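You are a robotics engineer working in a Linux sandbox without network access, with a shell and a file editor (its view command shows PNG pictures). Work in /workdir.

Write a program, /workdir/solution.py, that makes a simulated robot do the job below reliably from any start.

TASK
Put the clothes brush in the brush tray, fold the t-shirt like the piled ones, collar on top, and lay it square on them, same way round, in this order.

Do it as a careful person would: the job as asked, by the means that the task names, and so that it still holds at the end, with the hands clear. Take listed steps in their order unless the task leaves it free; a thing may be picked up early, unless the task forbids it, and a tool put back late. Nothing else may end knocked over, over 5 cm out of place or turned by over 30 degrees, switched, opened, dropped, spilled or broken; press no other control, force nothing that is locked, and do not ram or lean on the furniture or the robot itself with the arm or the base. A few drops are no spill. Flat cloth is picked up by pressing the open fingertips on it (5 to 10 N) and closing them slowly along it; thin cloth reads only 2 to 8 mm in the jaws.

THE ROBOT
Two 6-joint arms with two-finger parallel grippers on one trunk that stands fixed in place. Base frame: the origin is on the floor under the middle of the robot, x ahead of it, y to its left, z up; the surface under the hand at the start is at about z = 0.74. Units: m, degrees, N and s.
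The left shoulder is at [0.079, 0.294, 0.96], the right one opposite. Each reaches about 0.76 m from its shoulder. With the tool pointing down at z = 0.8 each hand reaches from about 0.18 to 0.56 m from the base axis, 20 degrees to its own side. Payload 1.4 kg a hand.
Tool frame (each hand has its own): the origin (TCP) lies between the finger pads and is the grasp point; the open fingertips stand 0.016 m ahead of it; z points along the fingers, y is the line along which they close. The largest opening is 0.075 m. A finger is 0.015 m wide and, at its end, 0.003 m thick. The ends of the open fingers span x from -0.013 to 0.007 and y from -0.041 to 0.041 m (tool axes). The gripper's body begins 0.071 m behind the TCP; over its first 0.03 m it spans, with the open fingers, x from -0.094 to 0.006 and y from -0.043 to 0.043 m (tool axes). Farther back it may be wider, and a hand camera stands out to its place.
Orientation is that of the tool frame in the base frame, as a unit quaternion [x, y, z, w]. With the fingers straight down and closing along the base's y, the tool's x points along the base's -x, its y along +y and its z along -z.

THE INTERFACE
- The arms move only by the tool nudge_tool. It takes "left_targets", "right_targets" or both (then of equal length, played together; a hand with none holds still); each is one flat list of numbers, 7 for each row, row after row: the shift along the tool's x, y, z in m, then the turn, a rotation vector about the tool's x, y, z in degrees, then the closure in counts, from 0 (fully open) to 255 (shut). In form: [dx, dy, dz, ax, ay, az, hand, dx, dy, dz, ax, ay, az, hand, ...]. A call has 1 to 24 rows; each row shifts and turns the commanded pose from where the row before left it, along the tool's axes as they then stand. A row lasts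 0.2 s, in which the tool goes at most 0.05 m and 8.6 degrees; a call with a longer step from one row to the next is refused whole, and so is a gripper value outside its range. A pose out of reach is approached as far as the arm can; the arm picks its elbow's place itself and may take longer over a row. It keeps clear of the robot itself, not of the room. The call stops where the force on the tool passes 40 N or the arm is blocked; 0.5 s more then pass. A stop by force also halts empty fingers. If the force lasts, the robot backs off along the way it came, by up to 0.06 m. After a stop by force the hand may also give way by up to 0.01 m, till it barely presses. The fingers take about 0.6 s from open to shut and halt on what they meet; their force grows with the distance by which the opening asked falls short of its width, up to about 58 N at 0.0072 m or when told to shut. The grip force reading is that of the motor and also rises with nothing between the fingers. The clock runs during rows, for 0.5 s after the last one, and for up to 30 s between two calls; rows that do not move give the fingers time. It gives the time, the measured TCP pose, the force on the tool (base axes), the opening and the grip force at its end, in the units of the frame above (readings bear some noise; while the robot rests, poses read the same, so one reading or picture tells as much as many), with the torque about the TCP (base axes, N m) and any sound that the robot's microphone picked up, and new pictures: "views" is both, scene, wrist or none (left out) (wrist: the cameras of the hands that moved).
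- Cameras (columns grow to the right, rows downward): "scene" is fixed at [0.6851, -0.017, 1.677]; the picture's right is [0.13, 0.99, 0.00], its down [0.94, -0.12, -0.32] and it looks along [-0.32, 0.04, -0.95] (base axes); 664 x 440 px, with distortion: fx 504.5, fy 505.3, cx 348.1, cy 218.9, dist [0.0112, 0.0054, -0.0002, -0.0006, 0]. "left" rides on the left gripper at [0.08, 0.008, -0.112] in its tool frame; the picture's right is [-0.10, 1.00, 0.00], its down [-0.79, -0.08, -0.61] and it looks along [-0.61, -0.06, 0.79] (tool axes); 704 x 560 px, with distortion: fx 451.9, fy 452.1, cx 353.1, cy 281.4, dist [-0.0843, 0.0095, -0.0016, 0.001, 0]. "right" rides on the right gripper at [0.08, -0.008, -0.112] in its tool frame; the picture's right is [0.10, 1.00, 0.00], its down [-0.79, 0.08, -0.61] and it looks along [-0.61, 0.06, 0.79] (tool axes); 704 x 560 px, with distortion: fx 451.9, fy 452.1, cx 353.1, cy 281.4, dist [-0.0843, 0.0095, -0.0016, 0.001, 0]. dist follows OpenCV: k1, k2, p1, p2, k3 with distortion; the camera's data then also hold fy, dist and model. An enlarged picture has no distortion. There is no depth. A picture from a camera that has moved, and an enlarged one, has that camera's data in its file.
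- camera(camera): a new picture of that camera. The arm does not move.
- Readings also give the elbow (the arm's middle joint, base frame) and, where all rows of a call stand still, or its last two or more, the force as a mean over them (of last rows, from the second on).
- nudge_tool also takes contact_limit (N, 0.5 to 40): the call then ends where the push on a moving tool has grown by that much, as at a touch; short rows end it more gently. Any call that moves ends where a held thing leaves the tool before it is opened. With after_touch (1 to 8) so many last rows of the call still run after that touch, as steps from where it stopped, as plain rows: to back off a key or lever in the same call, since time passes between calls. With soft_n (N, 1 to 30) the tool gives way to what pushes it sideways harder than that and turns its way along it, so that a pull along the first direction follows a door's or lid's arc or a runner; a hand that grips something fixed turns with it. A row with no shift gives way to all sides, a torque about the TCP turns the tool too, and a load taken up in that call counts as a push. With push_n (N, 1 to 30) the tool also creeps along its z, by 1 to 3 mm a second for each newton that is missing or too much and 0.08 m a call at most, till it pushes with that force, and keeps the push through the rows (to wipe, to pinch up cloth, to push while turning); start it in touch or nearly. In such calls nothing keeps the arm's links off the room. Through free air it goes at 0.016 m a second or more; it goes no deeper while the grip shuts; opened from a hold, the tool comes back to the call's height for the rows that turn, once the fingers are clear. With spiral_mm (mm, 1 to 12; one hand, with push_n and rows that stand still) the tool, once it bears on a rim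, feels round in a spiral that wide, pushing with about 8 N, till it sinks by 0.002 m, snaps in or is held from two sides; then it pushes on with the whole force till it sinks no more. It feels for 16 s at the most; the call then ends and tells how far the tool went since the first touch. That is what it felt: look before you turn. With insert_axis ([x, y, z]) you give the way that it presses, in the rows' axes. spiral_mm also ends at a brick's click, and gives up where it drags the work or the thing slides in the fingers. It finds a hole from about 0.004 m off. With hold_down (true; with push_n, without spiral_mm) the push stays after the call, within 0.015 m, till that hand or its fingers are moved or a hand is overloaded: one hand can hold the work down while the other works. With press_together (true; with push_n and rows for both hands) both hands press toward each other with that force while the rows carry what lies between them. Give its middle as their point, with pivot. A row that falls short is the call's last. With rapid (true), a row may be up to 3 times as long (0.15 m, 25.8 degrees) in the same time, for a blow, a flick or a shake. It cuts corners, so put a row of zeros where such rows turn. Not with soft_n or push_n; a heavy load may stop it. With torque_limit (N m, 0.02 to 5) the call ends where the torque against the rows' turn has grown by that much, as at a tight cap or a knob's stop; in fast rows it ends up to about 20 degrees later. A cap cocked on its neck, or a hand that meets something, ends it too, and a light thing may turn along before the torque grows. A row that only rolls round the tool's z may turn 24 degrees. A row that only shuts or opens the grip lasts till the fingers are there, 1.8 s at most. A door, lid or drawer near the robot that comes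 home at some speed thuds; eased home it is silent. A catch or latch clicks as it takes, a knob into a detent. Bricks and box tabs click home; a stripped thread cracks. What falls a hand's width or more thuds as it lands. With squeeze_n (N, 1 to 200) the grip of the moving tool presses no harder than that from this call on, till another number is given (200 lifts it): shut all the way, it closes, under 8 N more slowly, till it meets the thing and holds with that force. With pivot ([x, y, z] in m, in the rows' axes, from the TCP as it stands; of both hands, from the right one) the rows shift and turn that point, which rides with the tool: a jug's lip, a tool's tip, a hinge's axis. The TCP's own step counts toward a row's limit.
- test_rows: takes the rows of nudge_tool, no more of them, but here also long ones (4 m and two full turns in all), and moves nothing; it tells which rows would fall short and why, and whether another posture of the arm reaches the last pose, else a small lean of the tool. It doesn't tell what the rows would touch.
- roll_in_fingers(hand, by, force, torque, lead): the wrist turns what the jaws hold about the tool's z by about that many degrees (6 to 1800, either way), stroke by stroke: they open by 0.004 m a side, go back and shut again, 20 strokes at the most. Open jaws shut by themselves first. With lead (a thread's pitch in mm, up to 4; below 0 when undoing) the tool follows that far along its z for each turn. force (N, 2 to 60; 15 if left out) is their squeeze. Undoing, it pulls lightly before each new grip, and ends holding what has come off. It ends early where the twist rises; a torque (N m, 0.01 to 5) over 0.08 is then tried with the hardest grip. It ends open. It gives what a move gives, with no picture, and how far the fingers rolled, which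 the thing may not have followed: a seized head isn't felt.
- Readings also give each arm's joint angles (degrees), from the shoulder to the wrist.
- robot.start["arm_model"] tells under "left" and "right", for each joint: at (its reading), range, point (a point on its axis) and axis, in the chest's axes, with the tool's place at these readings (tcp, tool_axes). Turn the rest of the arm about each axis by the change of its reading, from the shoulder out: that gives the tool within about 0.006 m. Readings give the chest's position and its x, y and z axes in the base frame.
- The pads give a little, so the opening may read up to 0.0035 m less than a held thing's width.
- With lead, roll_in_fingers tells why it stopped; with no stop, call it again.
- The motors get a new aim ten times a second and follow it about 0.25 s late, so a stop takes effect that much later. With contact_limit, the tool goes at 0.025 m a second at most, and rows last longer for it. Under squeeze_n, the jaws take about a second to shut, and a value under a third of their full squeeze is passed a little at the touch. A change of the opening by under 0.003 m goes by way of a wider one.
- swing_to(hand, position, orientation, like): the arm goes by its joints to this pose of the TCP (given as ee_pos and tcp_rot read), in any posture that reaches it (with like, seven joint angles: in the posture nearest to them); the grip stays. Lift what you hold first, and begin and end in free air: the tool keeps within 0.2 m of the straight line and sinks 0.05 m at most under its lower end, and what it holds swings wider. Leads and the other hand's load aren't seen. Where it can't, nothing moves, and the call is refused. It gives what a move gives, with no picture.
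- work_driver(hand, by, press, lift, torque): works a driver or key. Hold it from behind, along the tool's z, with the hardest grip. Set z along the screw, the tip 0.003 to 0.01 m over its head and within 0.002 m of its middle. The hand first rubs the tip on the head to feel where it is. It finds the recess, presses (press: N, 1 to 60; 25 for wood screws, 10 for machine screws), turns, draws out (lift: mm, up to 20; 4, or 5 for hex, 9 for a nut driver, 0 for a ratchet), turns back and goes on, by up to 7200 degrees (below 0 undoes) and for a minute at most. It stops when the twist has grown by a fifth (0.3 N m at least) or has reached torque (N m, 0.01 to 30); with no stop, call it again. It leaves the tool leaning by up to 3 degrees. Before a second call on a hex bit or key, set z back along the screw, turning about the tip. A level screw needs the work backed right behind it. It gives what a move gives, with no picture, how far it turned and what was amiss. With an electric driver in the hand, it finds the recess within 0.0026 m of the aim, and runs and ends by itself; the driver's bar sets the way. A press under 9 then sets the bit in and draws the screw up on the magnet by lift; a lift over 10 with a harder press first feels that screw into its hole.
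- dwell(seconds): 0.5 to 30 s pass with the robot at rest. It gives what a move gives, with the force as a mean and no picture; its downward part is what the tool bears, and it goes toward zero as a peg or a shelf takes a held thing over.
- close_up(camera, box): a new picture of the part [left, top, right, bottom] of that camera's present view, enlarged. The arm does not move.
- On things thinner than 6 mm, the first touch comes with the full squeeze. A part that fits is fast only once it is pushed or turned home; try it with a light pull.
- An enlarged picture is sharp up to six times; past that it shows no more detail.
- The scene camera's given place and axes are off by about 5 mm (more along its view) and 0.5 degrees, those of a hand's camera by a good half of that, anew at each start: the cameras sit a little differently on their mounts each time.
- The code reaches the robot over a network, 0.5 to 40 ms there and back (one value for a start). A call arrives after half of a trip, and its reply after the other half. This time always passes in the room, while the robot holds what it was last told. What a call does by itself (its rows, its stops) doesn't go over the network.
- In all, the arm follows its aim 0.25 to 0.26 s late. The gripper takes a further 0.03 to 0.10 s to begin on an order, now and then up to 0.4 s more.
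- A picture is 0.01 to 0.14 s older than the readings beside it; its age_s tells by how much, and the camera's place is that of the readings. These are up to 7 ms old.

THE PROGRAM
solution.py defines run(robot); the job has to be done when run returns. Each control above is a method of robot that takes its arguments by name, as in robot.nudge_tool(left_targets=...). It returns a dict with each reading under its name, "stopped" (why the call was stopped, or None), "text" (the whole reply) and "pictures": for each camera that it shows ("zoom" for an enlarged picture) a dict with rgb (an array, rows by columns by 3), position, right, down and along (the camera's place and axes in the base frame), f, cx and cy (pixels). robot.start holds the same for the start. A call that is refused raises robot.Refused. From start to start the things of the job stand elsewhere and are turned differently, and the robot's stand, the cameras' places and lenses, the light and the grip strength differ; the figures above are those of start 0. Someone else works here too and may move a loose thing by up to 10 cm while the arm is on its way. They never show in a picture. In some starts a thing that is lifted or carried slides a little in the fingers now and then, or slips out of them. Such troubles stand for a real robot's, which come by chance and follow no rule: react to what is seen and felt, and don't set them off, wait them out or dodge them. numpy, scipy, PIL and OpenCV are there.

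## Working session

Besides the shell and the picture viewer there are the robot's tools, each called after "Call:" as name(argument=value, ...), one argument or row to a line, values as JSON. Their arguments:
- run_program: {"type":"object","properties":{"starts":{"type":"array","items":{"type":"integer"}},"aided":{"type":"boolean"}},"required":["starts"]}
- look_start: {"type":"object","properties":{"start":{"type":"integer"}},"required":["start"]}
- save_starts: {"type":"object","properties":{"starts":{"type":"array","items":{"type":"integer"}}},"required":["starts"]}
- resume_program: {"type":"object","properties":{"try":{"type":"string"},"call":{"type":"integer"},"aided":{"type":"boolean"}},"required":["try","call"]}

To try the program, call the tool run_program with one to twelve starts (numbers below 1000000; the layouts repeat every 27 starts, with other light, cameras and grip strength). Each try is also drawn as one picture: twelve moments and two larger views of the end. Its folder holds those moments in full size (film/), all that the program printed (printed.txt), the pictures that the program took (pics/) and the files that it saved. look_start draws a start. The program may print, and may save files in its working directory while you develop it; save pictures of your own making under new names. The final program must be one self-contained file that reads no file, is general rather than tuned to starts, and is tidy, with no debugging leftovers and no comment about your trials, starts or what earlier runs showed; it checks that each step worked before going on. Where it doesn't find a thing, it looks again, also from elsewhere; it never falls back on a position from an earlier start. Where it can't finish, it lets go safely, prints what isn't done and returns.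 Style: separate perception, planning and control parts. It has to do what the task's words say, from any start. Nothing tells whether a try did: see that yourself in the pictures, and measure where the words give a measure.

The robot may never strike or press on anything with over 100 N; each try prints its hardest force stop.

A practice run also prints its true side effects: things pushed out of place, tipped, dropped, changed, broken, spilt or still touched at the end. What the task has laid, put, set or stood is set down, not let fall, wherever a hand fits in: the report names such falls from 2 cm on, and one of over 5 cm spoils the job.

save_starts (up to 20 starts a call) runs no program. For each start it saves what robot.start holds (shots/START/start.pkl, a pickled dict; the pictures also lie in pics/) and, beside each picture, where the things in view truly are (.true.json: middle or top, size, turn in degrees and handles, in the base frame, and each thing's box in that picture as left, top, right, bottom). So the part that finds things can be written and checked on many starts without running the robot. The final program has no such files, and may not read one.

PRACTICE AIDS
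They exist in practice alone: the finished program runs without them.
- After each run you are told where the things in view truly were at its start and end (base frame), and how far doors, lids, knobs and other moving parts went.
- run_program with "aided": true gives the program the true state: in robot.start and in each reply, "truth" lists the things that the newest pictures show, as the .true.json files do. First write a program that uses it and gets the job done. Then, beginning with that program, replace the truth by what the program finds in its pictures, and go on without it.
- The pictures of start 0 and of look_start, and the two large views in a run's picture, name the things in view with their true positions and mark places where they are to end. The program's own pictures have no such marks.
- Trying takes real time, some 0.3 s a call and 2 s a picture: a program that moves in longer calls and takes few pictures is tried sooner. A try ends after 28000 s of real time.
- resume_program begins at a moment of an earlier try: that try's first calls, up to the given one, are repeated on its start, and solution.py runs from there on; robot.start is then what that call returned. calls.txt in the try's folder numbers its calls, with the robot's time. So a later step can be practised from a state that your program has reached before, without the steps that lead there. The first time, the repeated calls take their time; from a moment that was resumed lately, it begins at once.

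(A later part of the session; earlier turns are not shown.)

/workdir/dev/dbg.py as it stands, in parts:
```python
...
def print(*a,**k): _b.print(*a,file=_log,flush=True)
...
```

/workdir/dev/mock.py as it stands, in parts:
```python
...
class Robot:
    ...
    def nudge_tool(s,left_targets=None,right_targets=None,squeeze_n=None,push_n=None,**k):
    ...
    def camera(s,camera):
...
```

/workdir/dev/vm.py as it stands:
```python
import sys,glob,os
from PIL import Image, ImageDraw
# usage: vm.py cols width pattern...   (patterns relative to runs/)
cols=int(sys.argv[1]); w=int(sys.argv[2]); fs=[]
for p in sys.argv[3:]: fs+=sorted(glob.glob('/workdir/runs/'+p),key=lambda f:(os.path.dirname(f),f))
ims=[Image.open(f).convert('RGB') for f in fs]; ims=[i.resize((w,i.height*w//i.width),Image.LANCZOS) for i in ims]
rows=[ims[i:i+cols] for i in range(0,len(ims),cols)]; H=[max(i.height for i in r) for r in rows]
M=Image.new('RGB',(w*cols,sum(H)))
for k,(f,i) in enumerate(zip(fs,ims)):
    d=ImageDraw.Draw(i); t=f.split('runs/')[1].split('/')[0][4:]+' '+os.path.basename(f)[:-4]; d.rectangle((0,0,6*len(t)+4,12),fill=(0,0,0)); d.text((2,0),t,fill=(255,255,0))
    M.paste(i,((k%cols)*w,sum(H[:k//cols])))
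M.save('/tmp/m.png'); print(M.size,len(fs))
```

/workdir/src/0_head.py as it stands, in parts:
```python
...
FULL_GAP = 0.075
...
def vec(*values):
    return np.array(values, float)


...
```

```bash
cd /workdir; cat src/1_see.py
```

```text
# -------------------------------------------------------------- perception

def ramp(values, zero, one):
    return np.clip((values - zero) / (one - zero), 0, 1)


class View:
    """One picture, as maps of how much each pixel looks like cloth, wood or the tray."""

    def __init__(self, picture, correction, obstacles):
        self.picture = picture
        self.correct(correction)
        rgb = cv2.GaussianBlur(picture["rgb"].astype(np.float32), (0, 0), 0.8)
        red, green, blue = cv2.split(rgb)
        level = (red + green + blue) / 3 + 10
        purple = (red + blue) / 2 - green
        # Cloth pales in the sun, in the end to white; the table stays darker than that.
        plain, full = np.minimum(0.05 * level, 10), np.minimum(0.23 * level, 128 - green / 2)
        cloth = ramp(purple, plain, np.maximum(full, 2 * plain)) + ramp(red, 238, 250)
        # Wood is warmer than what lies round it, by day or by lamplight, unless its varnish glares.
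        pale, deep = (ramp((red - blue) / level, cast, cast + 0.25) for cast in (0, 0.2))
        glare = 0.7 * ramp(purple / level, 0.09, 0.04) * ramp(red, 140, 180)
        self.maps = dict(cloth=np.minimum(cloth, 1), pale=pale, deep=deep,
                         varnish=np.maximum(pale, glare),
                         light=np.where(purple > 0.158 * level, np.nan, 4 * np.log(level)))
        for points in obstacles:
            self.hide(points)

    def hide(self, points):
        """Leave out what the convex hull of these points covers."""
        column, row, ahead = self.project(points)
        if ahead.sum() > 2:
            hull = cv2.convexHull(np.int32([column[ahead], row[ahead]]).T)
            for image in self.maps.values():
                cv2.fillConvexPoly(image, hull, np.nan)
        return self

    def correct(self, motion):
        """Take the camera to be this motion away from its given place."""
        axes = np.array([self.picture[name] for name in ("right", "down", "along")])
        self.eye = moved(motion, np.array(self.picture["position"]))
        self.axes = axes @ motion[:3, :3].T

    def project(self, points):
        """Column and row of each point, and whether it lies in front of the camera."""
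        camera = self.picture
        local = np.float32(points - self.eye) @ np.float32(self.axes.T)
        depth = np.maximum(local[..., 2], 1e-3)
        x, y = local[..., 0] / depth, local[..., 1] / depth
        ahead = x * x + y * y < 4
        r2 = np.minimum(x * x + y * y, 4)
        k1, k2, p1, p2, k3 = np.float32(camera.get("dist", np.zeros(5)))
        gain = 1 + r2 * (k1 + r2 * (k2 + r2 * k3))
        x, y = (x * gain + 2 * p1 * x * y + p2 * (r2 + 2 * x * x),
                y * gain + 2 * p2 * x * y + p1 * (r2 + 2 * y * y))
        return (x * camera["f"] + camera["cx"],
                y * camera.get("fy", camera["f"]) + camera["cy"], ahead)

    def sample(self, look, points):
        """The map `look` at these points; NaN where they cannot be seen."""
        image = self.maps[look]
        column, row, ahead = self.project(points)
        seen = (ahead & (column >= 0) & (row >= 0)
                & (column < image.shape[1] - 1) & (row < image.shape[0] - 1))
        values = image[np.int32(np.where(seen, row + 0.5, 0)),
                       np.int32(np.where(seen, column + 0.5, 0))]
        return np.where(seen, values, np.nan)

    def shows_cloth(self, spot):
        steps = np.linspace(-0.01, 0.01, 5)
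        return mean_seen(self.sample("cloth", spot + corners(steps, steps, [0])), 0) > 0.7


def mean_seen(values, axis, share=0.0):
    """Mean of the values seen, scaled down where less than `share` of them are."""
    count = np.isfinite(values).sum(axis)
    return np.nansum(values, axis) / np.maximum(count, max(share * values.shape[axis], 1))


def find_edges(view, points, inward, span):
    """How far along `inward` the cloth begins, from each of the points; NaN where unseen."""
    pitch, width = 0.001, 6
    steps = np.arange(-span - width * pitch, span + width * pitch, pitch)
    cloth = view.sample("cloth", points[:, None] + steps[:, None] * inward[..., None, :])
    means = np.lib.stride_tricks.sliding_window_view(cloth, width, axis=1).mean(-1)
    rise = np.nan_to_num(means[:, width:] - means[:, :-width])
    offsets = steps[rise.argmax(1) + width] - pitch / 2
    return np.where(rise.max(1) > 0.4, offsets, np.nan)


def edge_shift(view, point, inward, span=0.035):
    """The way from `point` to the edge of cloth that is expected there; zero if none is seen."""
    along = np.linspace(-0.016, 0.016, 9)[:, None] * np.cross(UP, inward)
    offsets = find_edges(view, point + along, inward, span)
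    return inward * (np.nanmedian(offsets) if np.isfinite(offsets).sum() > 2 else 0.0)


class Shape:
    """An upright thing, known by its outline (clockwise from above), height and looks."""

    def __init__(self, corners, heights, looks, spacing, contrast, depths=(1,)):
        self.depths = depths
        self.bottom, self.top = heights
        self.looks, self.contrast = looks, contrast
        points, normals = [], []
        for start, end in itertools.pairwise(np.array(corners)):
            count = max(1, round(np.linalg.norm(end - start) / spacing))
            along = unit(end - start)
            points += [start + (end - start) * (k + 0.5) / count for k in range(count)]
            normals += [(-along[1], along[0])] * count
        self.points = np.array(points) @ [1, 1j]
        self.normals = np.array(normals) @ [1, 1j]

    @classmethod
    def box(cls, size, *rest):
        signs = np.array([(-1, -1), (-1, 1), (1, 1), (1, -1), (-1, -1)])
        return cls(signs * size / 2, *rest)

    def outline(self, place):
        """Points of the outline at `place`, and the inward direction at each."""
        points = np.array([place.at(p.real, p.imag, self.top) for p in self.points])
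        return points, np.array([-n.real * place.ahead - n.imag * place.left for n in self.normals])

    def score(self, view, places, margin):
        """For each place, how much more a look shows just inside the silhouette than outside."""
        turn = np.exp(1j * np.radians(places[:, 2:]))
        points = places[:, :1] + 1j * places[:, 1:2] + turn * self.points
        normals = turn * self.normals
        eye = complex(*view.eye[:2])
        z = np.where(((eye - points) * normals.conj()).real > 0, self.bottom, self.top)

        def sample(look, offset):
            spots = points + offset * normals
            return view.sample(look, np.stack([spots.real, spots.imag, z], -1))

        def contrast(look):
            inside = np.fmax.reduce([sample(look, -share * margin) for share in self.depths])
            return mean_seen(np.clip(inside - sample(look, margin), -1, 1), 1, share=0.7)

        return np.max([contrast(look) for look in self.looks], axis=0)

    def fit(self, view, near, span, swing):
        """The best place within `span` and `swing` of the place `near`, and its score."""
        best, step, turn = np.array(near, float), 0.012, min(swing, 10.0)
        shifts = np.arange(-span, span + 1e-6, step)
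        turns = np.arange(-swing, swing + 1e-6, turn)
        for margin in (0.012, 0.007, 0.004, 0.003):
            places = best + np.stack(np.meshgrid(shifts, shifts, turns), -1).reshape(-1, 3)
            scores = np.concatenate([self.score(view, part, margin)
                                     for part in np.array_split(places, len(places) // 2000 + 1)])
            best = places[scores.argmax()]
            step, turn = step / 2.5, turn / 2.5
            shifts, turns = np.arange(-3, 4) * step, np.arange(-3, 4) * turn
        return Place(*best), self.score(view, best[None], 0.007)[0]

    def find(self, view, near, span, swing):
        """That best place; None if the fit is poor."""
        place, score = self.fit(view, near, span, swing)
        return place if score > self.contrast else None

    def follow(self, view, place):
        """`place`, unless the view, which may be partly hidden, shows the thing elsewhere."""
        elsewhere, score = self.fit(view, place, 0.132, 40)
        return elsewhere if score > max(0.5, self.fit(view, place, 0.012, 4)[1] + 0.25) else place


def mirrored(half):
    return half + [(ahead, -left) for ahead, left in half[-2::-1]]


LYING = (TABLE, TABLE + 0.003)
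SHIRT = Shape(mirrored(SHIRT_HALF), LYING, ["cloth"], 0.012, 0.5)
SHIRT_LEFT = Shape([(0.0, -0.08)] + SHIRT_HALF[1:], LYING, ["cloth"], 0.015, 0.4)
PILE = Shape(mirrored(PILE_HALF), (TABLE + 0.012, PILE_TOP - 0.007), ["cloth"], 0.02, 0.6)
WOOD = ["pale", "deep", "varnish"]
BRUSH = Shape.box(BRUSH_SIZE, (BRUSH_TOP - 0.018, BRUSH_TOP), WOOD, 0.012, 0.45)
TRAY = Shape.box(TRAY_SIZE, (TABLE + 0.01, TRAY_TOP), ["light"], 0.018, 0.72, (0.2, 0.6, 1, 2))


class Patch:
    """The piece of cloth round `centre`, whatever its shape, as points that fill it.

    Later views fill in what earlier ones do not show; `unseen` is where its rim stays unknown.
    """

    def __init__(self, views, centre):
        steps = np.arange(-0.36, 0.36, 0.003)
        grid = centre + np.stack(np.meshgrid(steps, steps, [0.0]), -1)[:, :, 0]
        cloth = np.full(grid.shape[:2], np.nan)
        for view in views:
            cloth = np.where(np.isnan(cloth), view.sample("cloth", grid), cloth)
        pieces, _ = ndimage.label(ndimage.binary_opening(cloth > 0.5, iterations=2))
        middle = pieces[(np.linalg.norm(grid - centre, axis=-1) < 0.1) & (pieces > 0)]
        largest = np.bincount(middle, minlength=2)[1:].argmax() + 1
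        piece = ndimage.binary_fill_holes(pieces == largest)
        self.points = grid[piece] if middle.size else np.empty((0, 3))
        self.unseen = grid[ndimage.binary_dilation(piece) & ~piece & np.isnan(cloth)]

    def extent(self, origin, outward, width=0.008):
        """How far the cloth reaches from `origin` along `outward`, within `width` of that line."""
        offsets = self.points - origin
        near = abs(offsets @ np.cross(UP, outward)) < width
        return (offsets[near] @ outward).max(initial=0.0)

    def rectangle(self, heading):
        """Place (heading near `heading`), length and width of the rectangle round the cloth."""
        (x, y), _, angle = cv2.minAreaRect(np.float32(self.points[:, :2]))
        place = Place(x, y, heading + wrapped(angle - heading, 90))
        return (place, *(np.ptp(offsets) for offsets in place.local(self.points)))


def overhang(view, pile):
    """How far cloth stands out beyond the pile at least: ahead, behind, to the left and right."""
    points = Patch([view], pile.at()).points
    rise = (PILE_TOP + 0.03 - TABLE) / (view.eye[2] - TABLE)
    beyond = []
    for spots in (points, points + rise * (view.eye - points)):
        aheads, lefts = pile.local(spots)
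        beyond.append([aheads - 0.111, -0.122 - aheads, lefts - 0.106, -0.106 - lefts])
    return np.min(beyond, axis=0).max(axis=1, initial=0.0)


Shot = namedtuple("Shot", "view correction")    # correction: camera errors -> its motion


def calibrate(shots, shirt, spreads):
    """The errors that make the flat shirt's outline agree best with all the shots.

    `spreads` tells how large each error is expected to be. None if no good fit is found.
    """
    spreads = np.concatenate([spreads, [0.02, 0.02, 2.0]])
    points, inward = SHIRT.outline(shirt)

    def shirt_motion(errors):
        return rigid(errors[-1] * UP, points.mean(0), vec(*errors[-3:-1], 0))

    def misses(scaled, sightings):
        errors = scaled * spreads
        back = np.linalg.inv(shirt_motion(errors))
        result = []
        for shot, seen, found, weights in sightings:
            motion = back @ shot.correction(errors)
            eye = moved(motion, np.array(shot.view.picture["position"]))
            rays = moved(motion, found) - eye
            hits = eye + rays * (SHIRT.top - eye[2]) / rays[:, 2:]
            result.append(((hits - points[seen]) * inward[seen]).sum(1) * weights)
        return np.concatenate(result)

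    def costs(scaled, sightings):
        miss = misses(scaled, sightings)
        return np.concatenate([0.3 * np.sign(miss) * np.sqrt(np.log1p(miss ** 2)), scaled])

    scaled = np.zeros(len(spreads))
    for span in (0.05, 0.025, 0.012, 0.008):
        errors, sightings = scaled * spreads, []
        expected = moved(shirt_motion(errors), points)
        for shot in shots:
            motion = shot.correction(errors)
            shot.view.correct(motion)
            offsets = find_edges(shot.view, expected, inward, span)
            seen = np.isfinite(offsets)
            found = (expected + offsets[:, None] * inward)[seen]
            slant = np.linalg.norm(found - shot.view.eye, axis=1) / (shot.view.eye[2] - TABLE)
            sightings.append((shot, seen, moved(np.linalg.inv(motion), found),
                              1 / (0.15 * span * slant)))
        scaled = least_squares(costs, scaled, args=(sightings,), max_nfev=15).x
    return (scaled * spreads)[:-3] if np.median(abs(misses(scaled, sightings))) < 1.5 else None
```

```bash
cd /workdir; cat src/2_plan.py; cat /tmp/x_peek.py; cat dev/build.sh; sed -n 95,120p runs/065_start206/calls.txt | cut -c1-260
```

```text
# ---------------------------------------------------------------- planning

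class Arm:
    """Closed-form inverse kinematics of one arm, from the model the robot gives."""

    MARGINS = np.array([(5, 5, 36, 6, 5, 4), (5, 5, 5, 6, 5, 4)])   # free at each range's ends

    def __init__(self, model, chest):
        self.turning = [i for i, axis in enumerate(model["axis"]) if any(axis)]
        self.at, self.range, points, axes = (np.array(model[key], float)[self.turning]
                                             for key in ("at", "range", "point", "axis"))
        self.errors = np.zeros(6)
        self.base, shoulder, elbow, knuckle, tilt, roll = points + chest
        tcp, rot = model["tcp"] + chest, np.array(model["tool_axes"]).T
        wrist = roll + axes[5] * ((tilt - roll) @ axes[5])
        out = unit((wrist - self.base) * FLAT)
        across = np.cross(UP, out)
        self.wrist = rot.T @ (wrist - tcp)
        self.shoulder = complex((shoulder - self.base) @ out, shoulder[2] - self.base[2])
        self.upper, self.fore, self.palm = (
            np.linalg.norm(np.cross(b - a, axis)) for a, b, axis in
            ((shoulder, elbow, across), (elbow, knuckle, across), (knuckle, wrist, axes[4])))
        self.signs = np.sign((axes * [UP, -across, -across, -across, out, rot[:, 2]]).sum(1))
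        self.zero = self.at - self.signs * self.link_angles(tcp, rot)

    def link_angles(self, pos, rot):
        """Each link's angle to the one before it; the elbow is straight for a pose too far."""
        wrist = pos + rot @ self.wrist - self.base
        out = unit(wrist * FLAT)
        x, y, z = np.moveaxis((np.cross(UP, out)[..., None] * rot).sum(-2), -1, 0)
        pitch = np.arctan2((rot[..., 2] * out).sum(-1), -rot[..., 2, 2])
        span = ((wrist * out).sum(-1) + 1j * wrist[..., 2] - self.shoulder
                + self.palm * 1j * np.exp(1j * pitch))
        cosine = (self.upper ** 2 + abs(span) ** 2 - self.fore ** 2) / (2 * self.upper * abs(span))
        upper = np.angle(span) + np.arccos(np.clip(cosine, -1, 1))
        fore = np.angle(span - self.upper * np.exp(1j * upper))
        return np.degrees(np.stack([np.arctan2(out[..., 1], out[..., 0]), upper, fore - upper,
                                    pitch - fore, np.arcsin(z.clip(-1, 1)), np.arctan2(x, y)], -1))

    def joints(self, pos, rot):
        return self.zero + self.signs * self.link_angles(pos, rot)

    def displacement(self, pos, rot, errors):
        """The motion from a read pose to the true one.

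        `errors` holds how far the wrist's three joints are off, then how far the TCP is.
        """
        across = np.cross(UP, unit((pos + rot @ self.wrist - self.base) * FLAT))
        axes = np.array([across, unit(np.cross(across, rot[:, 2])), rot[:, 2]])
        return rigid(errors[:3] @ axes, pos, errors[3:])

    def true_pose(self, pos, rot):
        motion = self.displacement(pos, rot, self.errors)
        return moved(motion, pos), motion[:3, :3] @ rot

    def command_for(self, pos, rot):
        """The pose to ask for so that the tool truly gets to this one."""
        motion = self.displacement(pos, rot, -self.errors)
        return moved(motion, pos), motion[:3, :3] @ rot

    def allows(self, joints):
        return np.all((joints > self.range[:, 0] + self.MARGINS[0])
                      & (joints < self.range[:, 1] - self.MARGINS[1]), axis=-1)

    def reaches(self, pos, rot):
        return self.allows(self.joints(*self.command_for(pos, rot)))

    def azimuth(self, pos):
        return heading_of(pos - self.base)

    def within_reach(self, pos, rot):
        """The orientation nearest to `rot` that the arm can take at `pos`."""
        if self.reaches(pos, rot):
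            return rot
        turns, tilts = deviations()
        options = turns @ rot @ tilts
        motion = self.displacement(pos, rot, -self.errors)
        possible = self.allows(self.joints(moved(motion, pos), motion[:3, :3] @ options))
        if not possible.any():
            raise Failed(f"the place {np.round(pos, 2)} is out of reach")
        return options[possible.argmax()]


@functools.cache
def deviations():
    """Turns about the vertical and tilts of the tool; those that spoil a grasp least come first."""
    angles = corners(range(-40, 41, 5), range(-60, 61, 3), range(-48, 49, 3))
    angles = angles[np.argsort(angles ** 2 @ (2, 1, 3))]
    return (Rotation.from_rotvec(angles[:, :1] * UP, degrees=True).as_matrix(),
            Rotation.from_euler("YX", angles[:, 1:], degrees=True).as_matrix())


Waypoint = namedtuple("Waypoint", "pos rot gap", defaults=(None, None, None))


def lookout(arm, spot):
    """A pose from which the hand's camera has a clear view of a spot on the table."""
    azimuth = arm.azimuth(spot)
    distance = np.linalg.norm((spot - arm.base) * FLAT)
    reach = np.clip(distance - 0.06, 0.26, 0.47)
    lean = np.degrees(np.arctan2(distance - reach + 0.08, 0.32)) - 22
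    return at_height(arm.base + reach * towards(azimuth), 0.95), tool(azimuth, lean)


class Hold(namedtuple("Hold", "yaw lean side")):
    """How the hand stands to the brush, in the angles of `tool`."""

    @classmethod
    def of(cls, rot):
        yaw, side, pitch = Rotation.from_matrix(rot @ tool(0)).as_euler("ZXY", degrees=True)
        return cls(yaw, -pitch, side)

    @property
    def rot(self):
        return tool(*self)

    @property
    def height(self):
        """Of the TCP, with the pads on the brush's back and the lower finger off the table."""
        return BRUSH_TOP - 0.01 + 0.015 * abs(np.sin(np.radians(self.side)))

    def over(self, place, first):
        """Where the TCP belongs for the brush, picked up with `first`, to settle at `place`."""
        roll = np.radians(self.side - first.side)
        return place.at(z=self.height) - 0.02 * np.sin(roll) * towards(self.yaw + 90)


def possible_hold(arm, place, yaw, lean, sides):
    """The hold at `place` with the first of these sideways tilts that the arm can take, or None."""
    for side in sides:
        hold = Hold(wrapped(yaw), lean, side)
        if all(arm.reaches(place.at(z=hold.height + lift), hold.rot) for lift in (0, 0.05)):
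            return hold
    return None


def plan_set_down(arm, target, first):
    """Cost and hold for standing a brush, picked up with `first`, lengthwise at `target`."""
    sides = sorted(range(-48, 49, 4), key=lambda side: abs(side - first.side / 2))
    options = []
    for flip, askew, pitch in itertools.product((0, 180), (0, -10, 10), (0, -8, 8)):
        hold = possible_hold(arm, target, target.heading + flip + askew, first.lean + pitch, sides)
        if hold:
            options.append(((hold.side - first.side) ** 2 / 15 + hold.side ** 2 / 60
                            + 0.7 * abs(askew) + abs(pitch), hold))
    return min(options, default=(np.inf, None))


def plan_pick(arm, brush, target):
    """The hold for picking the brush up that suits the target too; None if there is none."""
    sides = sorted(range(-32, 33, 4), key=abs)
    options = []
    for lean, flip in itertools.product((0, 10, 20, 30, 36), (0, 180)):
        hold = possible_hold(arm, brush, brush.heading + flip, lean, sides)
        cost = plan_set_down(arm, target, hold)[0] if hold else np.inf
        if np.isfinite(cost):
            strain = max(abs(hold.side) - 24, 0) + max(lean - 30, 0)
            options.append((cost + hold.side ** 2 / 15 + 0.1 * lean + 5 * strain, hold))
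    return min(options, default=(np.inf, None))[1]


def carry_path(arm, start, end, first, last, pile):
    """A low path from one hold to another, which rises towards its end to clear the tray's rim.

    It bows round the pile, or else rises over that too, and stays where a fallen brush is in reach.
    """
    length = np.linalg.norm((end - start) * FLAT)
    bow = np.clip(EASY_REACH - (start[0] + end[0]) / 2, -0.15 * length, 0.15 * length)
    path = []
    for share in np.linspace(0, 1, 7):
        hold = Hold(*np.add(first, share * np.subtract(last, first)))
        pos = at_height(start + share * (end - start), hold.height + CARRY)
        pos[0] += bow * np.sin(np.pi * share)
        pos[2] += np.interp(np.linalg.norm((end - pos) * FLAT), (0.22, 0.28), (SAG, 0))
        if np.linalg.norm(np.maximum(np.abs(pile.local(pos)) - 0.11, 0)) < 0.075:
            pos[2] += PILE_TOP - TRAY_TOP
        path.append(Waypoint(pos, arm.within_reach(pos, hold.rot)))
    return path


class Style(namedtuple("Style", "gap clear dip scoop thickness")):
    """How an edge of cloth is pinched.

    The jaws' opening, how far outside the edge the outer finger comes down, the tilt that puts
    that finger lower, the share of its way that the inner one is spared, and the edge's thickness.
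    """

    def attempts(self):
        """This style, then ones that reach further and further into the cloth."""
        return [self._replace(clear=self.clear - 0.005 * misses) for misses in range(4)]


CUFF_PINCH = Style(0.035, 0.005, 2, 0.0, 0.004)
SIDE_PINCH = Style(0.03, 0.002, 2, 0.0, 0.008)
HEM_PINCH = Style(0.038, 0.01, 8, 0.6, 0.008)
FOLD_PINCH = Style(0.045, 0.012, 12, 0.7, 0.02)


class Pinch(namedtuple("Pinch", "edge inward rot style flank")):
    """A point of an edge of cloth, the way from it into the cloth, and the tool's orientation.

    Near a corner, `flank` is such a point and way for the edge round the corner.
    """

    @classmethod
    def plan(cls, arm, edge, inward, rot, style, flank=None):
        rot = turn_about(np.cross(inward, UP), style.dip) @ rot
        pinch = cls(at_height(edge, TABLE), inward, rot, style, flank)
        return pinch._replace(rot=arm.within_reach(pinch.tcp, rot))

    @property
    def tcp(self):
        """Where the TCP is when the outer fingertip stands on the table."""
        closing = self.rot[:, 1] * np.sign(self.rot[:, 1] @ self.inward)
        fingertip = self.edge - self.style.clear * self.inward
        return fingertip - TIP * self.rot[:, 2] + self.style.gap / 2 * closing


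def clear_of_stand(tip, yaw):
    """An orientation that leans back near the robot, to keep the hand's camera off its stand."""
    return tool(yaw, np.interp(tip[0], (0.22, 0.32), (-33, 0)))


def arc_path(arm, start, tip, rot, height):
    """An arc from the waypoint `start` that ends with the fingertips at `tip`."""
    end = tip - TIP * arm.within_reach(tip + TIP * UP, rot)[:, 2]
    path = []
    for share in np.linspace(0, 1, 7)[1:]:
        pos = (start.pos + (end - start.pos) * (1 - np.cos(np.pi * share)) / 2
               + height * np.sin(np.pi * share) * UP)
        path.append(Waypoint(pos, arm.within_reach(pos, between(start.rot, rot, share))))
    return path


def plan_tuck(arm, patch, shirt):
    """How to fold in the part that sticks out most at a side; None if none does by much.

    Gives the pinch, and the end of the fingertips' arc with their orientation and its height.
    """
    aheads, lefts = shirt.local(patch.points)
    corner = abs(lefts).argmax()
    if abs(lefts[corner]) < HALF_WIDTH + 0.02:
        return None
    side, at_hem = np.sign(lefts[corner]), aheads[corner] < 0.1
    ahead = max(aheads[corner], 0.012) + (0.022 if at_hem else 0.0)
    half, further = (patch.extent(shirt.at(ahead + more), side * shirt.left) for more in (0, 0.06))
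    slant = np.degrees(np.arctan2(half - further, 0.06)).clip(0, 30) if at_hem else 0.0
    edge = shirt.at(ahead, side * half)
    yaw = shirt.heading - side * slant
    pinch = Pinch.plan(arm, edge, towards(yaw - side * 90), clear_of_stand(edge, yaw), SIDE_PINCH)
    way = 1.4 * (half - HALF_WIDTH) + 0.005
    if at_hem:
        ahead = min(ahead, 0.042)
    tip = shirt.at(ahead, side * (half - 0.015 - way), TABLE + 0.015)
    rot = clear_of_stand(tip, shirt.heading + side * slant / 2)
    return pinch, tip, rot, 0.02 + 0.33 * way


def facing(side, heading):
    """How the hand on this side holds a cross edge of the shirt: leaning towards the other hand."""
    return tool(heading - 90 * side, 23)


def plan_corners(hands, patch, place, inward, style):
    """A pinch for each hand near its own end of the cross edge that runs through `place`."""
    near = place.at() + 0.03 * inward
    ends = {side: patch.extent(near, side * place.left) for side in (1, -1)}
    middle = near + 0.07 * inward + (ends[1] - ends[-1]) / 2 * place.left
    half = np.clip((ends[1] + ends[-1]) / 2 - 0.022, 0.067, 0.095)
    pinches = {}
    for hand in hands:
        outward = hand.side * place.left
        inside = middle + half * outward
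        pinches[hand] = Pinch.plan(hand.arm, inside - patch.extent(inside, -inward) * inward,
                                   inward, facing(hand.side, place.heading), style,
                                   (near + ends[hand.side] * outward, -outward))
    return pinches


def paired_path(arm, side, left, stations):
    """One hand's part in carrying a cross edge through stations (place, distance ahead, height)."""
    path = []
    for place, ahead, z in stations:
        pos = place.at(ahead, left, z)
        path.append(Waypoint(pos, arm.within_reach(pos, facing(side, place.heading))))
    return path


def turnover_stations(packet, length, pile):
    """The way of the packet's fold: up, across to the pile's far edge, then down and back.

    It is one sweep, because the side folds creep open for as long as the packet hangs.
    """
    far, high = length / 2 + 0.014, PILE_TOP + length + 0.025
    return ([(packet, length / 2 - 0.03, 0.87), (packet, 0.09, high - 0.02), (pile, far, high)]
            + [(pile, far - length * back, PILE_TOP + length * up)
               for back, up in ((0, 0.92), (0.2, 0.7), (0.57, 0.42), (0.89, 0.16))])


def slide_path(arm, start, way, turn=0.0):
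    """The way of a hand that takes cloth along by pressing on it, and turns it meanwhile."""
    yaw = arm.azimuth(start) - 0.42 * turn if turn else 0.0
    lean = np.interp(np.linalg.norm((start + way - arm.base) * FLAT), (0.46, 0.6), (0, 30))
    return [Waypoint(pos, arm.within_reach(pos, tool(yaw + share * turn, 0.0 if turn else lean)))
            for share in np.linspace(0, 1, 4) for pos in [start + share * way]]


def experiment(robot):
    s=robot.start
    print({k:s[k] for k in s if k.startswith('right_')})
    r=robot.r.camera(camera='right'); print([ (t['name'],t.get('centre'),t.get('yaw'),t.get('tilt')) for t in r.get('truth') or [] if 'clothes brush' in t['name']])
    r=robot.r.camera(camera='scene'); v=View(r['pictures']['scene'],np.eye(4),[]); c,w,_=v.project(vec(*s['right_ee_pos'])[None])
    robot.r.close_up(camera='scene',box=[int(c[0]-70),int(w[0]-55),int(c[0]+70),int(w[0]+55)])
#!/bin/bash
# build.sh [extra files appended before the debug wrapper]; "final" builds the plain program
cd /workdir
if [ "$1" = final ]; then cat src/[0-9]_*.py > solution.py; else cat src/[0-9]_*.py "$@" dev/dbg.py > solution.py; fi
python3 -m py_compile solution.py && wc -l solution.py
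95 106.7 s swing_to
96 108.6 s swing_to
97 109.7 s nudge_tool
98 109.8 s camera
99 109.8 s camera
100 110.9 s nudge_tool
101 111.8 s nudge_tool
102 113.2 s nudge_tool
103 115.5 s nudge_tool
104 117.8 s nudge_tool
105 117.8 s camera
106 121.0 s nudge_tool
107 122.8 s nudge_tool
108 123.7 s nudge_tool
109 124.5 s nudge_tool
110 125.9 s swing_to
111 127.5 s swing_to
112 127.5 s camera
113 128.5 s swing_to
114 128.5 s camera
115 129.5 s swing_to
116 130.8 s nudge_tool
```

```bash
cd /workdir; cat dev/dbg.py; ls runs/065_start206 runs/065_start206/pics | head -80; cat runs/065_start206/printed.txt
```

```text
# debugging wrapper appended to the program in development runs
import time as _time, pickle as _pickle, builtins as _b, traceback as _tb
_log=open('log.txt','w')
def print(*a,**k): _b.print(*a,file=_log,flush=True)
np.set_printoptions(precision=3,suppress=True,linewidth=200,legacy='1.25')
Place.__repr__=lambda s:'(%.3f %.3f %.1f)'%tuple(s)
class _Spy:
    def __init__(s,r): s.r=r; s.start=r.start; s.Refused=r.Refused; s.n=0; s.t0=_time.time(); s.truth=r.start.get('truth'); s.rig=None; s.last={}
    def __getattr__(s,k):
        f=getattr(s.r,k)
        def g(**kw):
            import sys
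            fr=sys._getframe(1); names=[]
            while fr and len(names)<5:
                if fr.f_code.co_name not in('<dictcomp>','<listcomp>','run','_run','g','move','_newlook','look'): names.append(fr.f_code.co_name)
                if fr.f_code.co_name=='run': break
                fr=fr.f_back
            try: r=f(**kw)
            except s.Refused as e: print('   REFUSED',k,e); raise
            s.n+=1; s.raw=r.get('truth')
            if k in('camera','close_up'):
                print(f"[{s.n}] cam {kw.get('camera')} <{'<'.join(names[:3])}")
                if r.get('truth'):
                    for t in r['truth']:
                        key=t['name']
                        if key.startswith('folded') and t['centre'][2]<0.785 or 'centre' not in t: continue
                        val=str({a:b for a,b in t.items() if a in('centre','yaw','tilt','corners','neck','top_z')})
                        if s.last.get(key)!=val: print('        TRUE',key,val); s.last[key]=val
            else:
                line=f"[{s.n}] {k[:5]} <{'<'.join(names[:3])} t={r.get('clock')} real={_time.time()-s.t0:.0f} {r['stopped'] or ''}"
                for h in s.rig.hands:
                    if h.name+'_targets' in kw or kw.get('hand')==h.name:
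                        p=vec(*r[h.name+'_ee_pos']); R=Rotation.from_quat(r[h.name+'_tcp_rot']).as_matrix()
                        a,aR=(vec(*kw['position']),Rotation.from_quat(kw['orientation']).as_matrix()) if k=='swing_to' else h.arm.command_for(*h.aim[:2])
                        line+=f"\n       {h.name[0]} {moved(h.arm.displacement(p,R,h.arm.errors),p)} e{np.round((p-a)*1000).astype(int)} a{np.linalg.norm(turn_between(R,aR)):.0f} F{np.round(r[h.name+'_contact_force']).astype(int)} gap {r[h.name+'_finger_gap']}"
                ex=[l for l in r['text'].split('\n') if not l.startswith(('left_','right_','chest','clock','left joints','right joints'))]
                print(line,*ex,flush=True)
            return r
        return g
_look=Rig.look; _views=[]
def _newlook(s,*a,**k):
    v=_look(s,*a,**k); import pickle
    v.n=s.robot.n; v.name=a[0].name if a and a[0] else 'scene'; v.truth=dict(s.robot.last)
    hid=np.isnan(v.maps['cloth'])
    v.draw=v.picture['rgb'].copy(); v.draw[cv2.morphologyEx(hid.astype('u1'),cv2.MORPH_GRADIENT,np.ones((2,2)))>0]=(255,255,0)
    pickle.dump(dict(picture=v.picture,hidden=np.packbits(hid),truth=s.robot.raw,hands={h.name:(h.pos,h.rot,h.gap) for h in s.hands},readings={h.name:h.reading for h in s.hands},offsets={h.name:h.arm.errors for h in s.hands},model=s.robot.start.get('arm_model'),corr=(a[0].arm.displacement(*a[0].reading,a[0].arm.errors) if a and a[0] else s.scene_correction)),open(f'v{v.n:03d}_{v.name}.pkl','wb'))
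    _save(v); s.lastview=v; return v
def _save(v):
    if hasattr(v,'draw'): cv2.imwrite(f'v{v.n:03d}_{v.name}.jpg',v.draw[...,::-1])
def _dots(v,pts,col,r=2):
    if not hasattr(v,'draw'): return
    c,w,a=v.project(np.array(pts,float).reshape(-1,3))
    for x,y,k in zip(c,w,a):
        if k: cv2.circle(v.draw,(int(round(x)),int(round(y))),r,col,-1)
    _save(v)
Rig.look=_newlook
_fit=Shape.fit
def _newfit(s,view,near,*a,**k):
    p,q=_fit(s,view,near,*a,**k); name=[n for n,o in globals().items() if o is s]
    print('     fit',*name,near,'->',p,'%.2f'%q)
    _dots(view,[p.at(w.real,w.imag,s.top) for w in s.points],(0,255,0),1)
    return p,q
Shape.fit=_newfit
_pinit=Patch.__init__
def _newpinit(s,views,centre):
    _pinit(s,views,centre); print('     patch',len(s.points),'unseen',len(s.unseen))
    if len(s.points): _dots(views[-1],s.points[cv2.convexHull(np.float32(s.points[:,:2]),returnPoints=False)[:,0]],(0,255,255),1)
Patch.__init__=_newpinit
def _wrap(owner,name,show):
    f=getattr(owner,name) if not isinstance(owner,dict) else owner[name]
    def g(*a,**k):
        r=f(*a,**k); print('     ',name,show(r,*a)); return r
    if isinstance(owner,dict): owner[name]=g
    else: setattr(owner,name,g)
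def _showsharp(r,rig,hand,pinch):
    v=rig.lastview; z=pinch.style.thickness/2*UP; al=np.linspace(-.016,.016,5)[:,None]*np.cross(UP,pinch.inward)
    _dots(v,pinch.edge+al+z,(255,0,0)); _dots(v,r.edge+al+z,(0,255,0))
    return '%s edge %s moved %.0f mm, aside %.0f, hold %s'%(hand.name,r.edge,(r.edge-pinch.edge)@pinch.inward*1e3,(r.edge-pinch.edge)@pinch.flank[1]*1e3 if pinch.flank else 0,np.round(Hold.of(r.rot)))
_wrap(Rig,'sharpen',_showsharp)
_wrap(globals(),'calibrate',lambda r,*a:r)
_wrap(globals(),'overhang',lambda r,*a:r)
_wrap(Patch,'rectangle',lambda r,*a:'%s %.3f x %.3f'%r)
_wrap(Job,'measure_strip',lambda r,j:'%s L %s R %s'%(j.shirt,*[[int(1e3*r.extent(j.shirt.at(u),s*j.shirt.left)) for u in (0.01,0.04,0.08,0.15,0.25,0.35,0.44)] for s in (1,-1)]))
_run=run; _init=Rig.__init__
def _newinit(s,robot): _init(s,robot); robot.rig=s
Rig.__init__=_newinit
def _checkpoint(name):
    f=getattr(Job,name)
    def g(job,*a,**k):
        n=job.rig.robot.n; print('=====',name,[x for x in a if isinstance(x,int)],'after call',n)
        state=dict({k:tuple(v) for k,v in vars(job).items() if isinstance(v,Place)},corr=job.rig.scene_correction,hands={h.name:(h.arm.errors,tuple(h.aim)) for h in job.rig.hands},n=n,model=job.rig.robot.start['arm_model'])
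        _pickle.dump(state,open(f'state{n}.pkl','wb'))
        return f(job,*a,**k)
    setattr(Job,name,g)
for _n in ('stow_brush','fold_sleeve','tuck_sides','fold_hem','stack_shirt','lay_packet','square_up'):
    if hasattr(Job,_n): _checkpoint(_n)
def _resume(robot,folder,n):
    st=_pickle.load(open(f'/workdir/runs/{folder}/state{n}.pkl','rb')); robot.n=n
    robot.start=dict(robot.start); robot.start.setdefault('arm_model',st['model']); robot.start.setdefault('chest position',[0,0,0.9599])
    for h in('left','right'):
        for k,v in (('_ee_pos',[0.24,0.54 if h=='left' else -0.54,0.95]),('_tcp_rot',[0,1,0,0]),('_finger_gap',0.03),('_elbow',[0,0.4 if h=='left' else -0.4,1.2])): robot.start.setdefault(h+k,v)
    job=Job(robot); job.rig.scene_correction=st['corr']
    for k,v in st.items():
        if isinstance(v,tuple): setattr(job,k,Place(*v))
    for h in job.rig.hands: h.allow_for(st['hands'][h.name][0]); h.aim=Waypoint(*st['hands'][h.name][1])
    return job
def run(robot):
    spy=_Spy(robot)
    try: globals().get('experiment',_run)(spy)
    except Exception:
        t=_tb.format_exc(); print(t); _b.print(t[-400:])
    _b.print(*[l for l in open('log.txt') if l.startswith('Not done')])
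runs/065_start206:
calls.txt
film
film.png
pics
printed.txt
solution.py

runs/065_start206/pics:
000_left.json
000_left.png
000_right.json
000_right.png
000_scene.json
000_scene.png
003_scene.json
003_scene.png
004_scene.json
004_scene.png
006_left.json
006_left.png
008_left.json
008_left.png
010_left.json
010_left.png
014_right.json
014_right.png
016_right.json
016_right.png
018_right.json
018_right.png
021_scene.json
021_scene.png
022_scene.json
022_scene.png
023_scene.json
023_scene.png
026_right.json
026_right.png
032_scene.json
032_scene.png
034_scene.json
034_scene.png
043_scene.json
043_scene.png
044_scene.json
044_scene.png
045_scene.json
045_scene.png
048_left.json
048_left.png
060_scene.json
060_scene.png
061_scene.json
061_scene.png
064_left.json
064_left.png
078_scene.json
078_scene.png
079_scene.json
079_scene.png
091_scene.json
091_scene.png
094_left.json
094_left.png
107_scene.json
107_scene.png
111_left.json
111_left.png
112_right.json
112_right.png
120_scene.json
120_scene.png
128_scene.json
128_scene.png
130_left.json
130_left.png
Not done: folding the t-shirt, laying it square on the pile (the hem did not stay on the collar).
```

```bash
cd /workdir; cat > /tmp/x_rel.py <<'E'

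def experiment(robot):
    r=robot.r
    def show(tag,s):
        print(tag,{k:s[k] for k in s if k.endswith(('ee_pos','finger_gap','contact_force'))})
    show('start',robot.start)
    def pics(tag):
        for c in ('left','right'):
            p=r.camera(camera=c)['pictures'][c]['rgb']; cv2.imwrite(f'p_{tag}_{c}.png',p[...,::-1])
    pics('0')
    def row(s,h,way,gap):
        R=Rotation.from_quat(s[h+'_tcp_rot']).as_matrix()
        return [*map(float,R.T@way),0,0,0,round(255*(1-gap/FULL_GAP))]
    s=robot.start
    s=r.nudge_tool(**{h+'_targets':row(s,h,vec(0,0,0),0.028)*2 for h in('left','right')}); show('open',s); pics('1')
    s=r.nudge_tool(**{h+'_targets':row(s,h,vec(0,0,0.035),0.028)*2 for h in('left','right')}); show('up',s); pics('2')
    s=r.nudge_tool(**{h+'_targets':row(s,h,vec(0,0,0.03),0.028)*2 for h in('left','right')}); show('up',s); pics('3')
E
dev/build.sh /tmp/x_rel.py
```

```text
1421 solution.py
```

Call:
resume_program(
  try="065_start206",
  call=106,
  aided=true,
)

```text
start 206: the program ran to its end; ended at 125 s after 11 calls; force stops 0; side effects: none; picture: runs/066_start206/film.png
truly, at the start (base frame, m): clothes brush middle [0.47, 0.04, 0.761], turned -25.0 degrees; brush tray top [0.644, -0.334, 0.744], turned -93.0 degrees; purple t-shirt middle [0.469, 0.14, 0.742], its own corners (two of the hem, then the upper outer ends) [[0.209, -0.042, 0.742], [0.209, 0.322, 0.743], [0.596, 0.415, 0.743], [0.596, -0.135, 0.743]], the middle of its top edge [0.693, 0.14, 0.742], 100% lying open; folded purple t-shirt middle [0.331, -0.301, 0.792], turned -89.0 degrees; folded purple t-shirt middle [0.332, -0.299, 0.771], turned -88.0 degrees; folded purple t-shirt middle [0.335, -0.307, 0.75], turned -90.0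 degrees
truly, at the end (base frame, m): clothes brush middle [0.65, -0.343, 0.761], turned -93.0 degrees; brush tray top [0.644, -0.334, 0.744], turned -93.0 degrees; purple t-shirt middle [0.442, 0.136, 0.752], its own corners (two of the hem, then the upper outer ends) [[0.564, 0.042, 0.757], [0.578, 0.167, 0.742], [0.47, 0.09, 0.749], [0.461, 0.183, 0.753]], the middle of its top edge [0.554, 0.139, 0.742], 28% lying open; folded purple t-shirt middle [0.331, -0.301, 0.792], turned -89.0 degrees; brush tray middle [0.644, -0.334, 0.752], turned -93.0 degrees; folded purple t-shirt middle [0.332, -0.299, 0.771], turned -88.0 degrees; folded purple t-shirt middle [0.335, -0.307, 0.75], turned -90.0 degrees
```

```bash
cd /workdir; cat runs/066_start206/log.txt; python3 dev/vm.py 4 440 '066_start206/p_*'
```

```text
start {'left_ee_pos': [0.5404, 0.2019, 0.7963], 'left_contact_force': [-4.6, -0.1, 1.0], 'left_finger_gap': 0.0038, 'right_ee_pos': [0.5321, 0.0405, 0.7875], 'right_contact_force': [-7.6, -4.8, 1.0], 'right_finger_gap': 0.0039}
open {'left_ee_pos': [0.538, 0.2019, 0.7965], 'left_contact_force': [-7.9, 0.6, -0.1], 'left_finger_gap': 0.028, 'right_ee_pos': [0.5347, 0.0427, 0.7893], 'right_contact_force': [0.2, 0.1, 0.4], 'right_finger_gap': 0.0284}
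up {'left_ee_pos': [0.5437, 0.2024, 0.8644], 'left_contact_force': [0.5, -0.2, -1.6], 'left_finger_gap': 0.028, 'right_ee_pos': [0.5492, 0.0522, 0.865], 'right_contact_force': [-3.1, -1.1, 1.7], 'right_finger_gap': 0.0284}
up {'left_ee_pos': [0.5443, 0.2035, 0.8949], 'left_contact_force': [-1.2, -1.0, -1.0], 'left_finger_gap': 0.028, 'right_ee_pos': [0.5419, 0.0475, 0.8723], 'right_contact_force': [-2.2, -1.4, 0.1], 'right_finger_gap': 0.0284}
(1760, 700) 8
```

View /tmp/m.png

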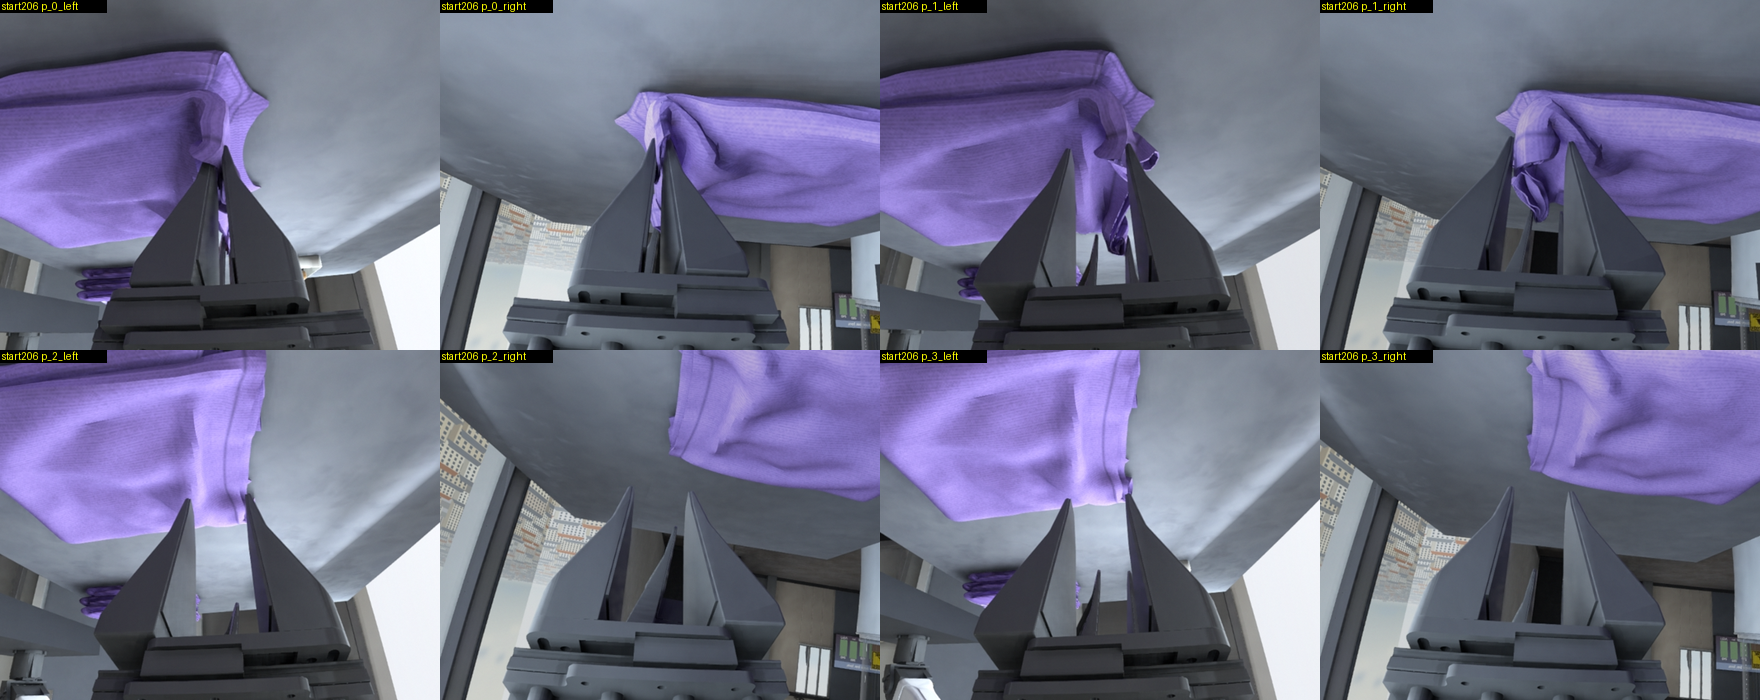

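```bash
cd /workdir; cat > /tmp/x_rel2.py <<'E'

def experiment(robot):
    r=robot.r; s=robot.start
    print({k:s[k] for k in s if k.endswith(('ee_pos','finger_gap','contact_force'))})
    for c in ('left','right'):
        p=r.camera(camera=c)['pictures'][c]['rgb']; cv2.imwrite(f'p_{c}.png',p[...,::-1])
    p=r.close_up(camera='left',box=[230,150,480,400])['pictures']['zoom']['rgb']; cv2.imwrite(f'p_z.png',p[...,::-1])
    p=r.camera(camera='scene')['pictures']['scene']['rgb']; cv2.imwrite(f'p_s.png',p[...,::-1])
E
dev/build.sh /tmp/x_rel2.py
```

```text
1412 solution.py
```

Call:
resume_program(
  try="065_start206",
  call=107,
  aided=true,
)

```text
start 206: the program ran to its end; ended at 123 s after 4 calls; force stops 0; side effects: vt tee is still touched; picture: runs/067_start206/film.png
truly, at the start (base frame, m): clothes brush middle [0.47, 0.04, 0.761], turned -25.0 degrees; brush tray top [0.644, -0.334, 0.744], turned -93.0 degrees; purple t-shirt middle [0.469, 0.14, 0.742], its own corners (two of the hem, then the upper outer ends) [[0.209, -0.042, 0.742], [0.209, 0.322, 0.743], [0.596, 0.415, 0.743], [0.596, -0.135, 0.743]], the middle of its top edge [0.693, 0.14, 0.742], 100% lying open; folded purple t-shirt middle [0.331, -0.301, 0.792], turned -89.0 degrees; folded purple t-shirt middle [0.332, -0.299, 0.771], turned -88.0 degrees; folded purple t-shirt middle [0.335, -0.307, 0.75], turned -90.0 degrees
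truly, at the end (base frame, m): clothes brush middle [0.65, -0.343, 0.761], turned -93.0 degrees; brush tray top [0.644, -0.334, 0.744], turned -93.0 degrees; purple t-shirt middle [0.441, 0.136, 0.754], its own corners (two of the hem, then the upper outer ends) [[0.534, 0.046, 0.78], [0.55, 0.164, 0.79], [0.47, 0.09, 0.749], [0.46, 0.183, 0.753]], the middle of its top edge [0.554, 0.139, 0.742], 26% lying open; brush tray middle [0.644, -0.334, 0.752], turned -93.0 degrees; folded purple t-shirt middle [0.331, -0.301, 0.792], turned -89.0 degrees; folded purple t-shirt middle [0.332, -0.299, 0.771], turned -88.0 degrees; folded purple t-shirt middle [0.335, -0.307, 0.75], turned -90.0 degrees
```

Call:
resume_program(
  try="065_start206",
  call=108,
  aided=true,
)

```text
start 206: the program ran to its end; ended at 124 s after 4 calls; force stops 0; side effects: vt tee is still touched; picture: runs/068_start206/film.png
truly, at the start (base frame, m): clothes brush middle [0.47, 0.04, 0.761], turned -25.0 degrees; brush tray top [0.644, -0.334, 0.744], turned -93.0 degrees; purple t-shirt middle [0.469, 0.14, 0.742], its own corners (two of the hem, then the upper outer ends) [[0.209, -0.042, 0.742], [0.209, 0.322, 0.743], [0.596, 0.415, 0.743], [0.596, -0.135, 0.743]], the middle of its top edge [0.693, 0.14, 0.742], 100% lying open; folded purple t-shirt middle [0.331, -0.301, 0.792], turned -89.0 degrees; folded purple t-shirt middle [0.332, -0.299, 0.771], turned -88.0 degrees; folded purple t-shirt middle [0.335, -0.307, 0.75], turned -90.0 degrees
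truly, at the end (base frame, m): clothes brush middle [0.65, -0.343, 0.761], turned -93.0 degrees; brush tray top [0.644, -0.334, 0.744], turned -93.0 degrees; purple t-shirt middle [0.441, 0.138, 0.756], its own corners (two of the hem, then the upper outer ends) [[0.57, 0.051, 0.759], [0.567, 0.194, 0.793], [0.47, 0.091, 0.75], [0.46, 0.184, 0.753]], the middle of its top edge [0.554, 0.139, 0.742], 27% lying open; folded purple t-shirt middle [0.331, -0.301, 0.792], turned -89.0 degrees; brush tray middle [0.644, -0.334, 0.752], turned -93.0 degrees; folded purple t-shirt middle [0.332, -0.299, 0.771], turned -88.0 degrees; folded purple t-shirt middle [0.335, -0.307, 0.75], turned -90.0 degrees
```

Call:
resume_program(
  try="065_start206",
  call=109,
  aided=true,
)

```text
start 206: the program ran to its end; ended at 125 s after 4 calls; force stops 0; side effects: vt tee is still touched; picture: runs/069_start206/film.png
truly, at the start (base frame, m): clothes brush middle [0.47, 0.04, 0.761], turned -25.0 degrees; brush tray top [0.644, -0.334, 0.744], turned -93.0 degrees; purple t-shirt middle [0.469, 0.14, 0.742], its own corners (two of the hem, then the upper outer ends) [[0.209, -0.042, 0.742], [0.209, 0.322, 0.743], [0.596, 0.415, 0.743], [0.596, -0.135, 0.743]], the middle of its top edge [0.693, 0.14, 0.742], 100% lying open; folded purple t-shirt middle [0.331, -0.301, 0.792], turned -89.0 degrees; folded purple t-shirt middle [0.332, -0.299, 0.771], turned -88.0 degrees; folded purple t-shirt middle [0.335, -0.307, 0.75], turned -90.0 degrees
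truly, at the end (base frame, m): clothes brush middle [0.65, -0.343, 0.761], turned -93.0 degrees; brush tray top [0.644, -0.334, 0.744], turned -93.0 degrees; purple t-shirt middle [0.44, 0.138, 0.758], its own corners (two of the hem, then the upper outer ends) [[0.571, 0.057, 0.762], [0.565, 0.196, 0.806], [0.47, 0.091, 0.749], [0.46, 0.184, 0.753]], the middle of its top edge [0.554, 0.139, 0.742], 27% lying open; folded purple t-shirt middle [0.331, -0.301, 0.792], turned -89.0 degrees; brush tray middle [0.644, -0.334, 0.752], turned -93.0 degrees; folded purple t-shirt middle [0.332, -0.299, 0.771], turned -88.0 degrees; folded purple t-shirt middle [0.335, -0.307, 0.75], turned -90.0 degrees
```

```bash
cd /workdir; dev/build.sh final; cat runs/06[789]_start206/log.txt; python3 dev/vm.py 4 440 '067_start206/p_*' '068_start206/p_*' '069_start206/p_*'
```

```text
1292 solution.py
{'left_ee_pos': [0.5382, 0.2022, 0.7964], 'left_contact_force': [-6.3, 0.5, 1.1], 'left_finger_gap': 0.0282, 'right_ee_pos': [0.5316, 0.0413, 0.7877], 'right_contact_force': [4.2, 2.1, 0.0], 'right_finger_gap': 0.0281}
{'left_ee_pos': [0.5446, 0.2023, 0.8652], 'left_contact_force': [0.6, -0.4, -0.8], 'left_finger_gap': 0.0278, 'right_ee_pos': [0.5443, 0.052, 0.8602], 'right_contact_force': [5.3, 2.9, -0.6], 'right_finger_gap': 0.0279}
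{'left_ee_pos': [0.5408, 0.2041, 0.879], 'left_contact_force': [1.3, -0.5, -1.5], 'left_finger_gap': 0.0278, 'right_ee_pos': [0.5371, 0.0446, 0.8706], 'right_contact_force': [7.9, 4.9, 0.8], 'right_finger_gap': 0.0279}
(1760, 1053) 12
```

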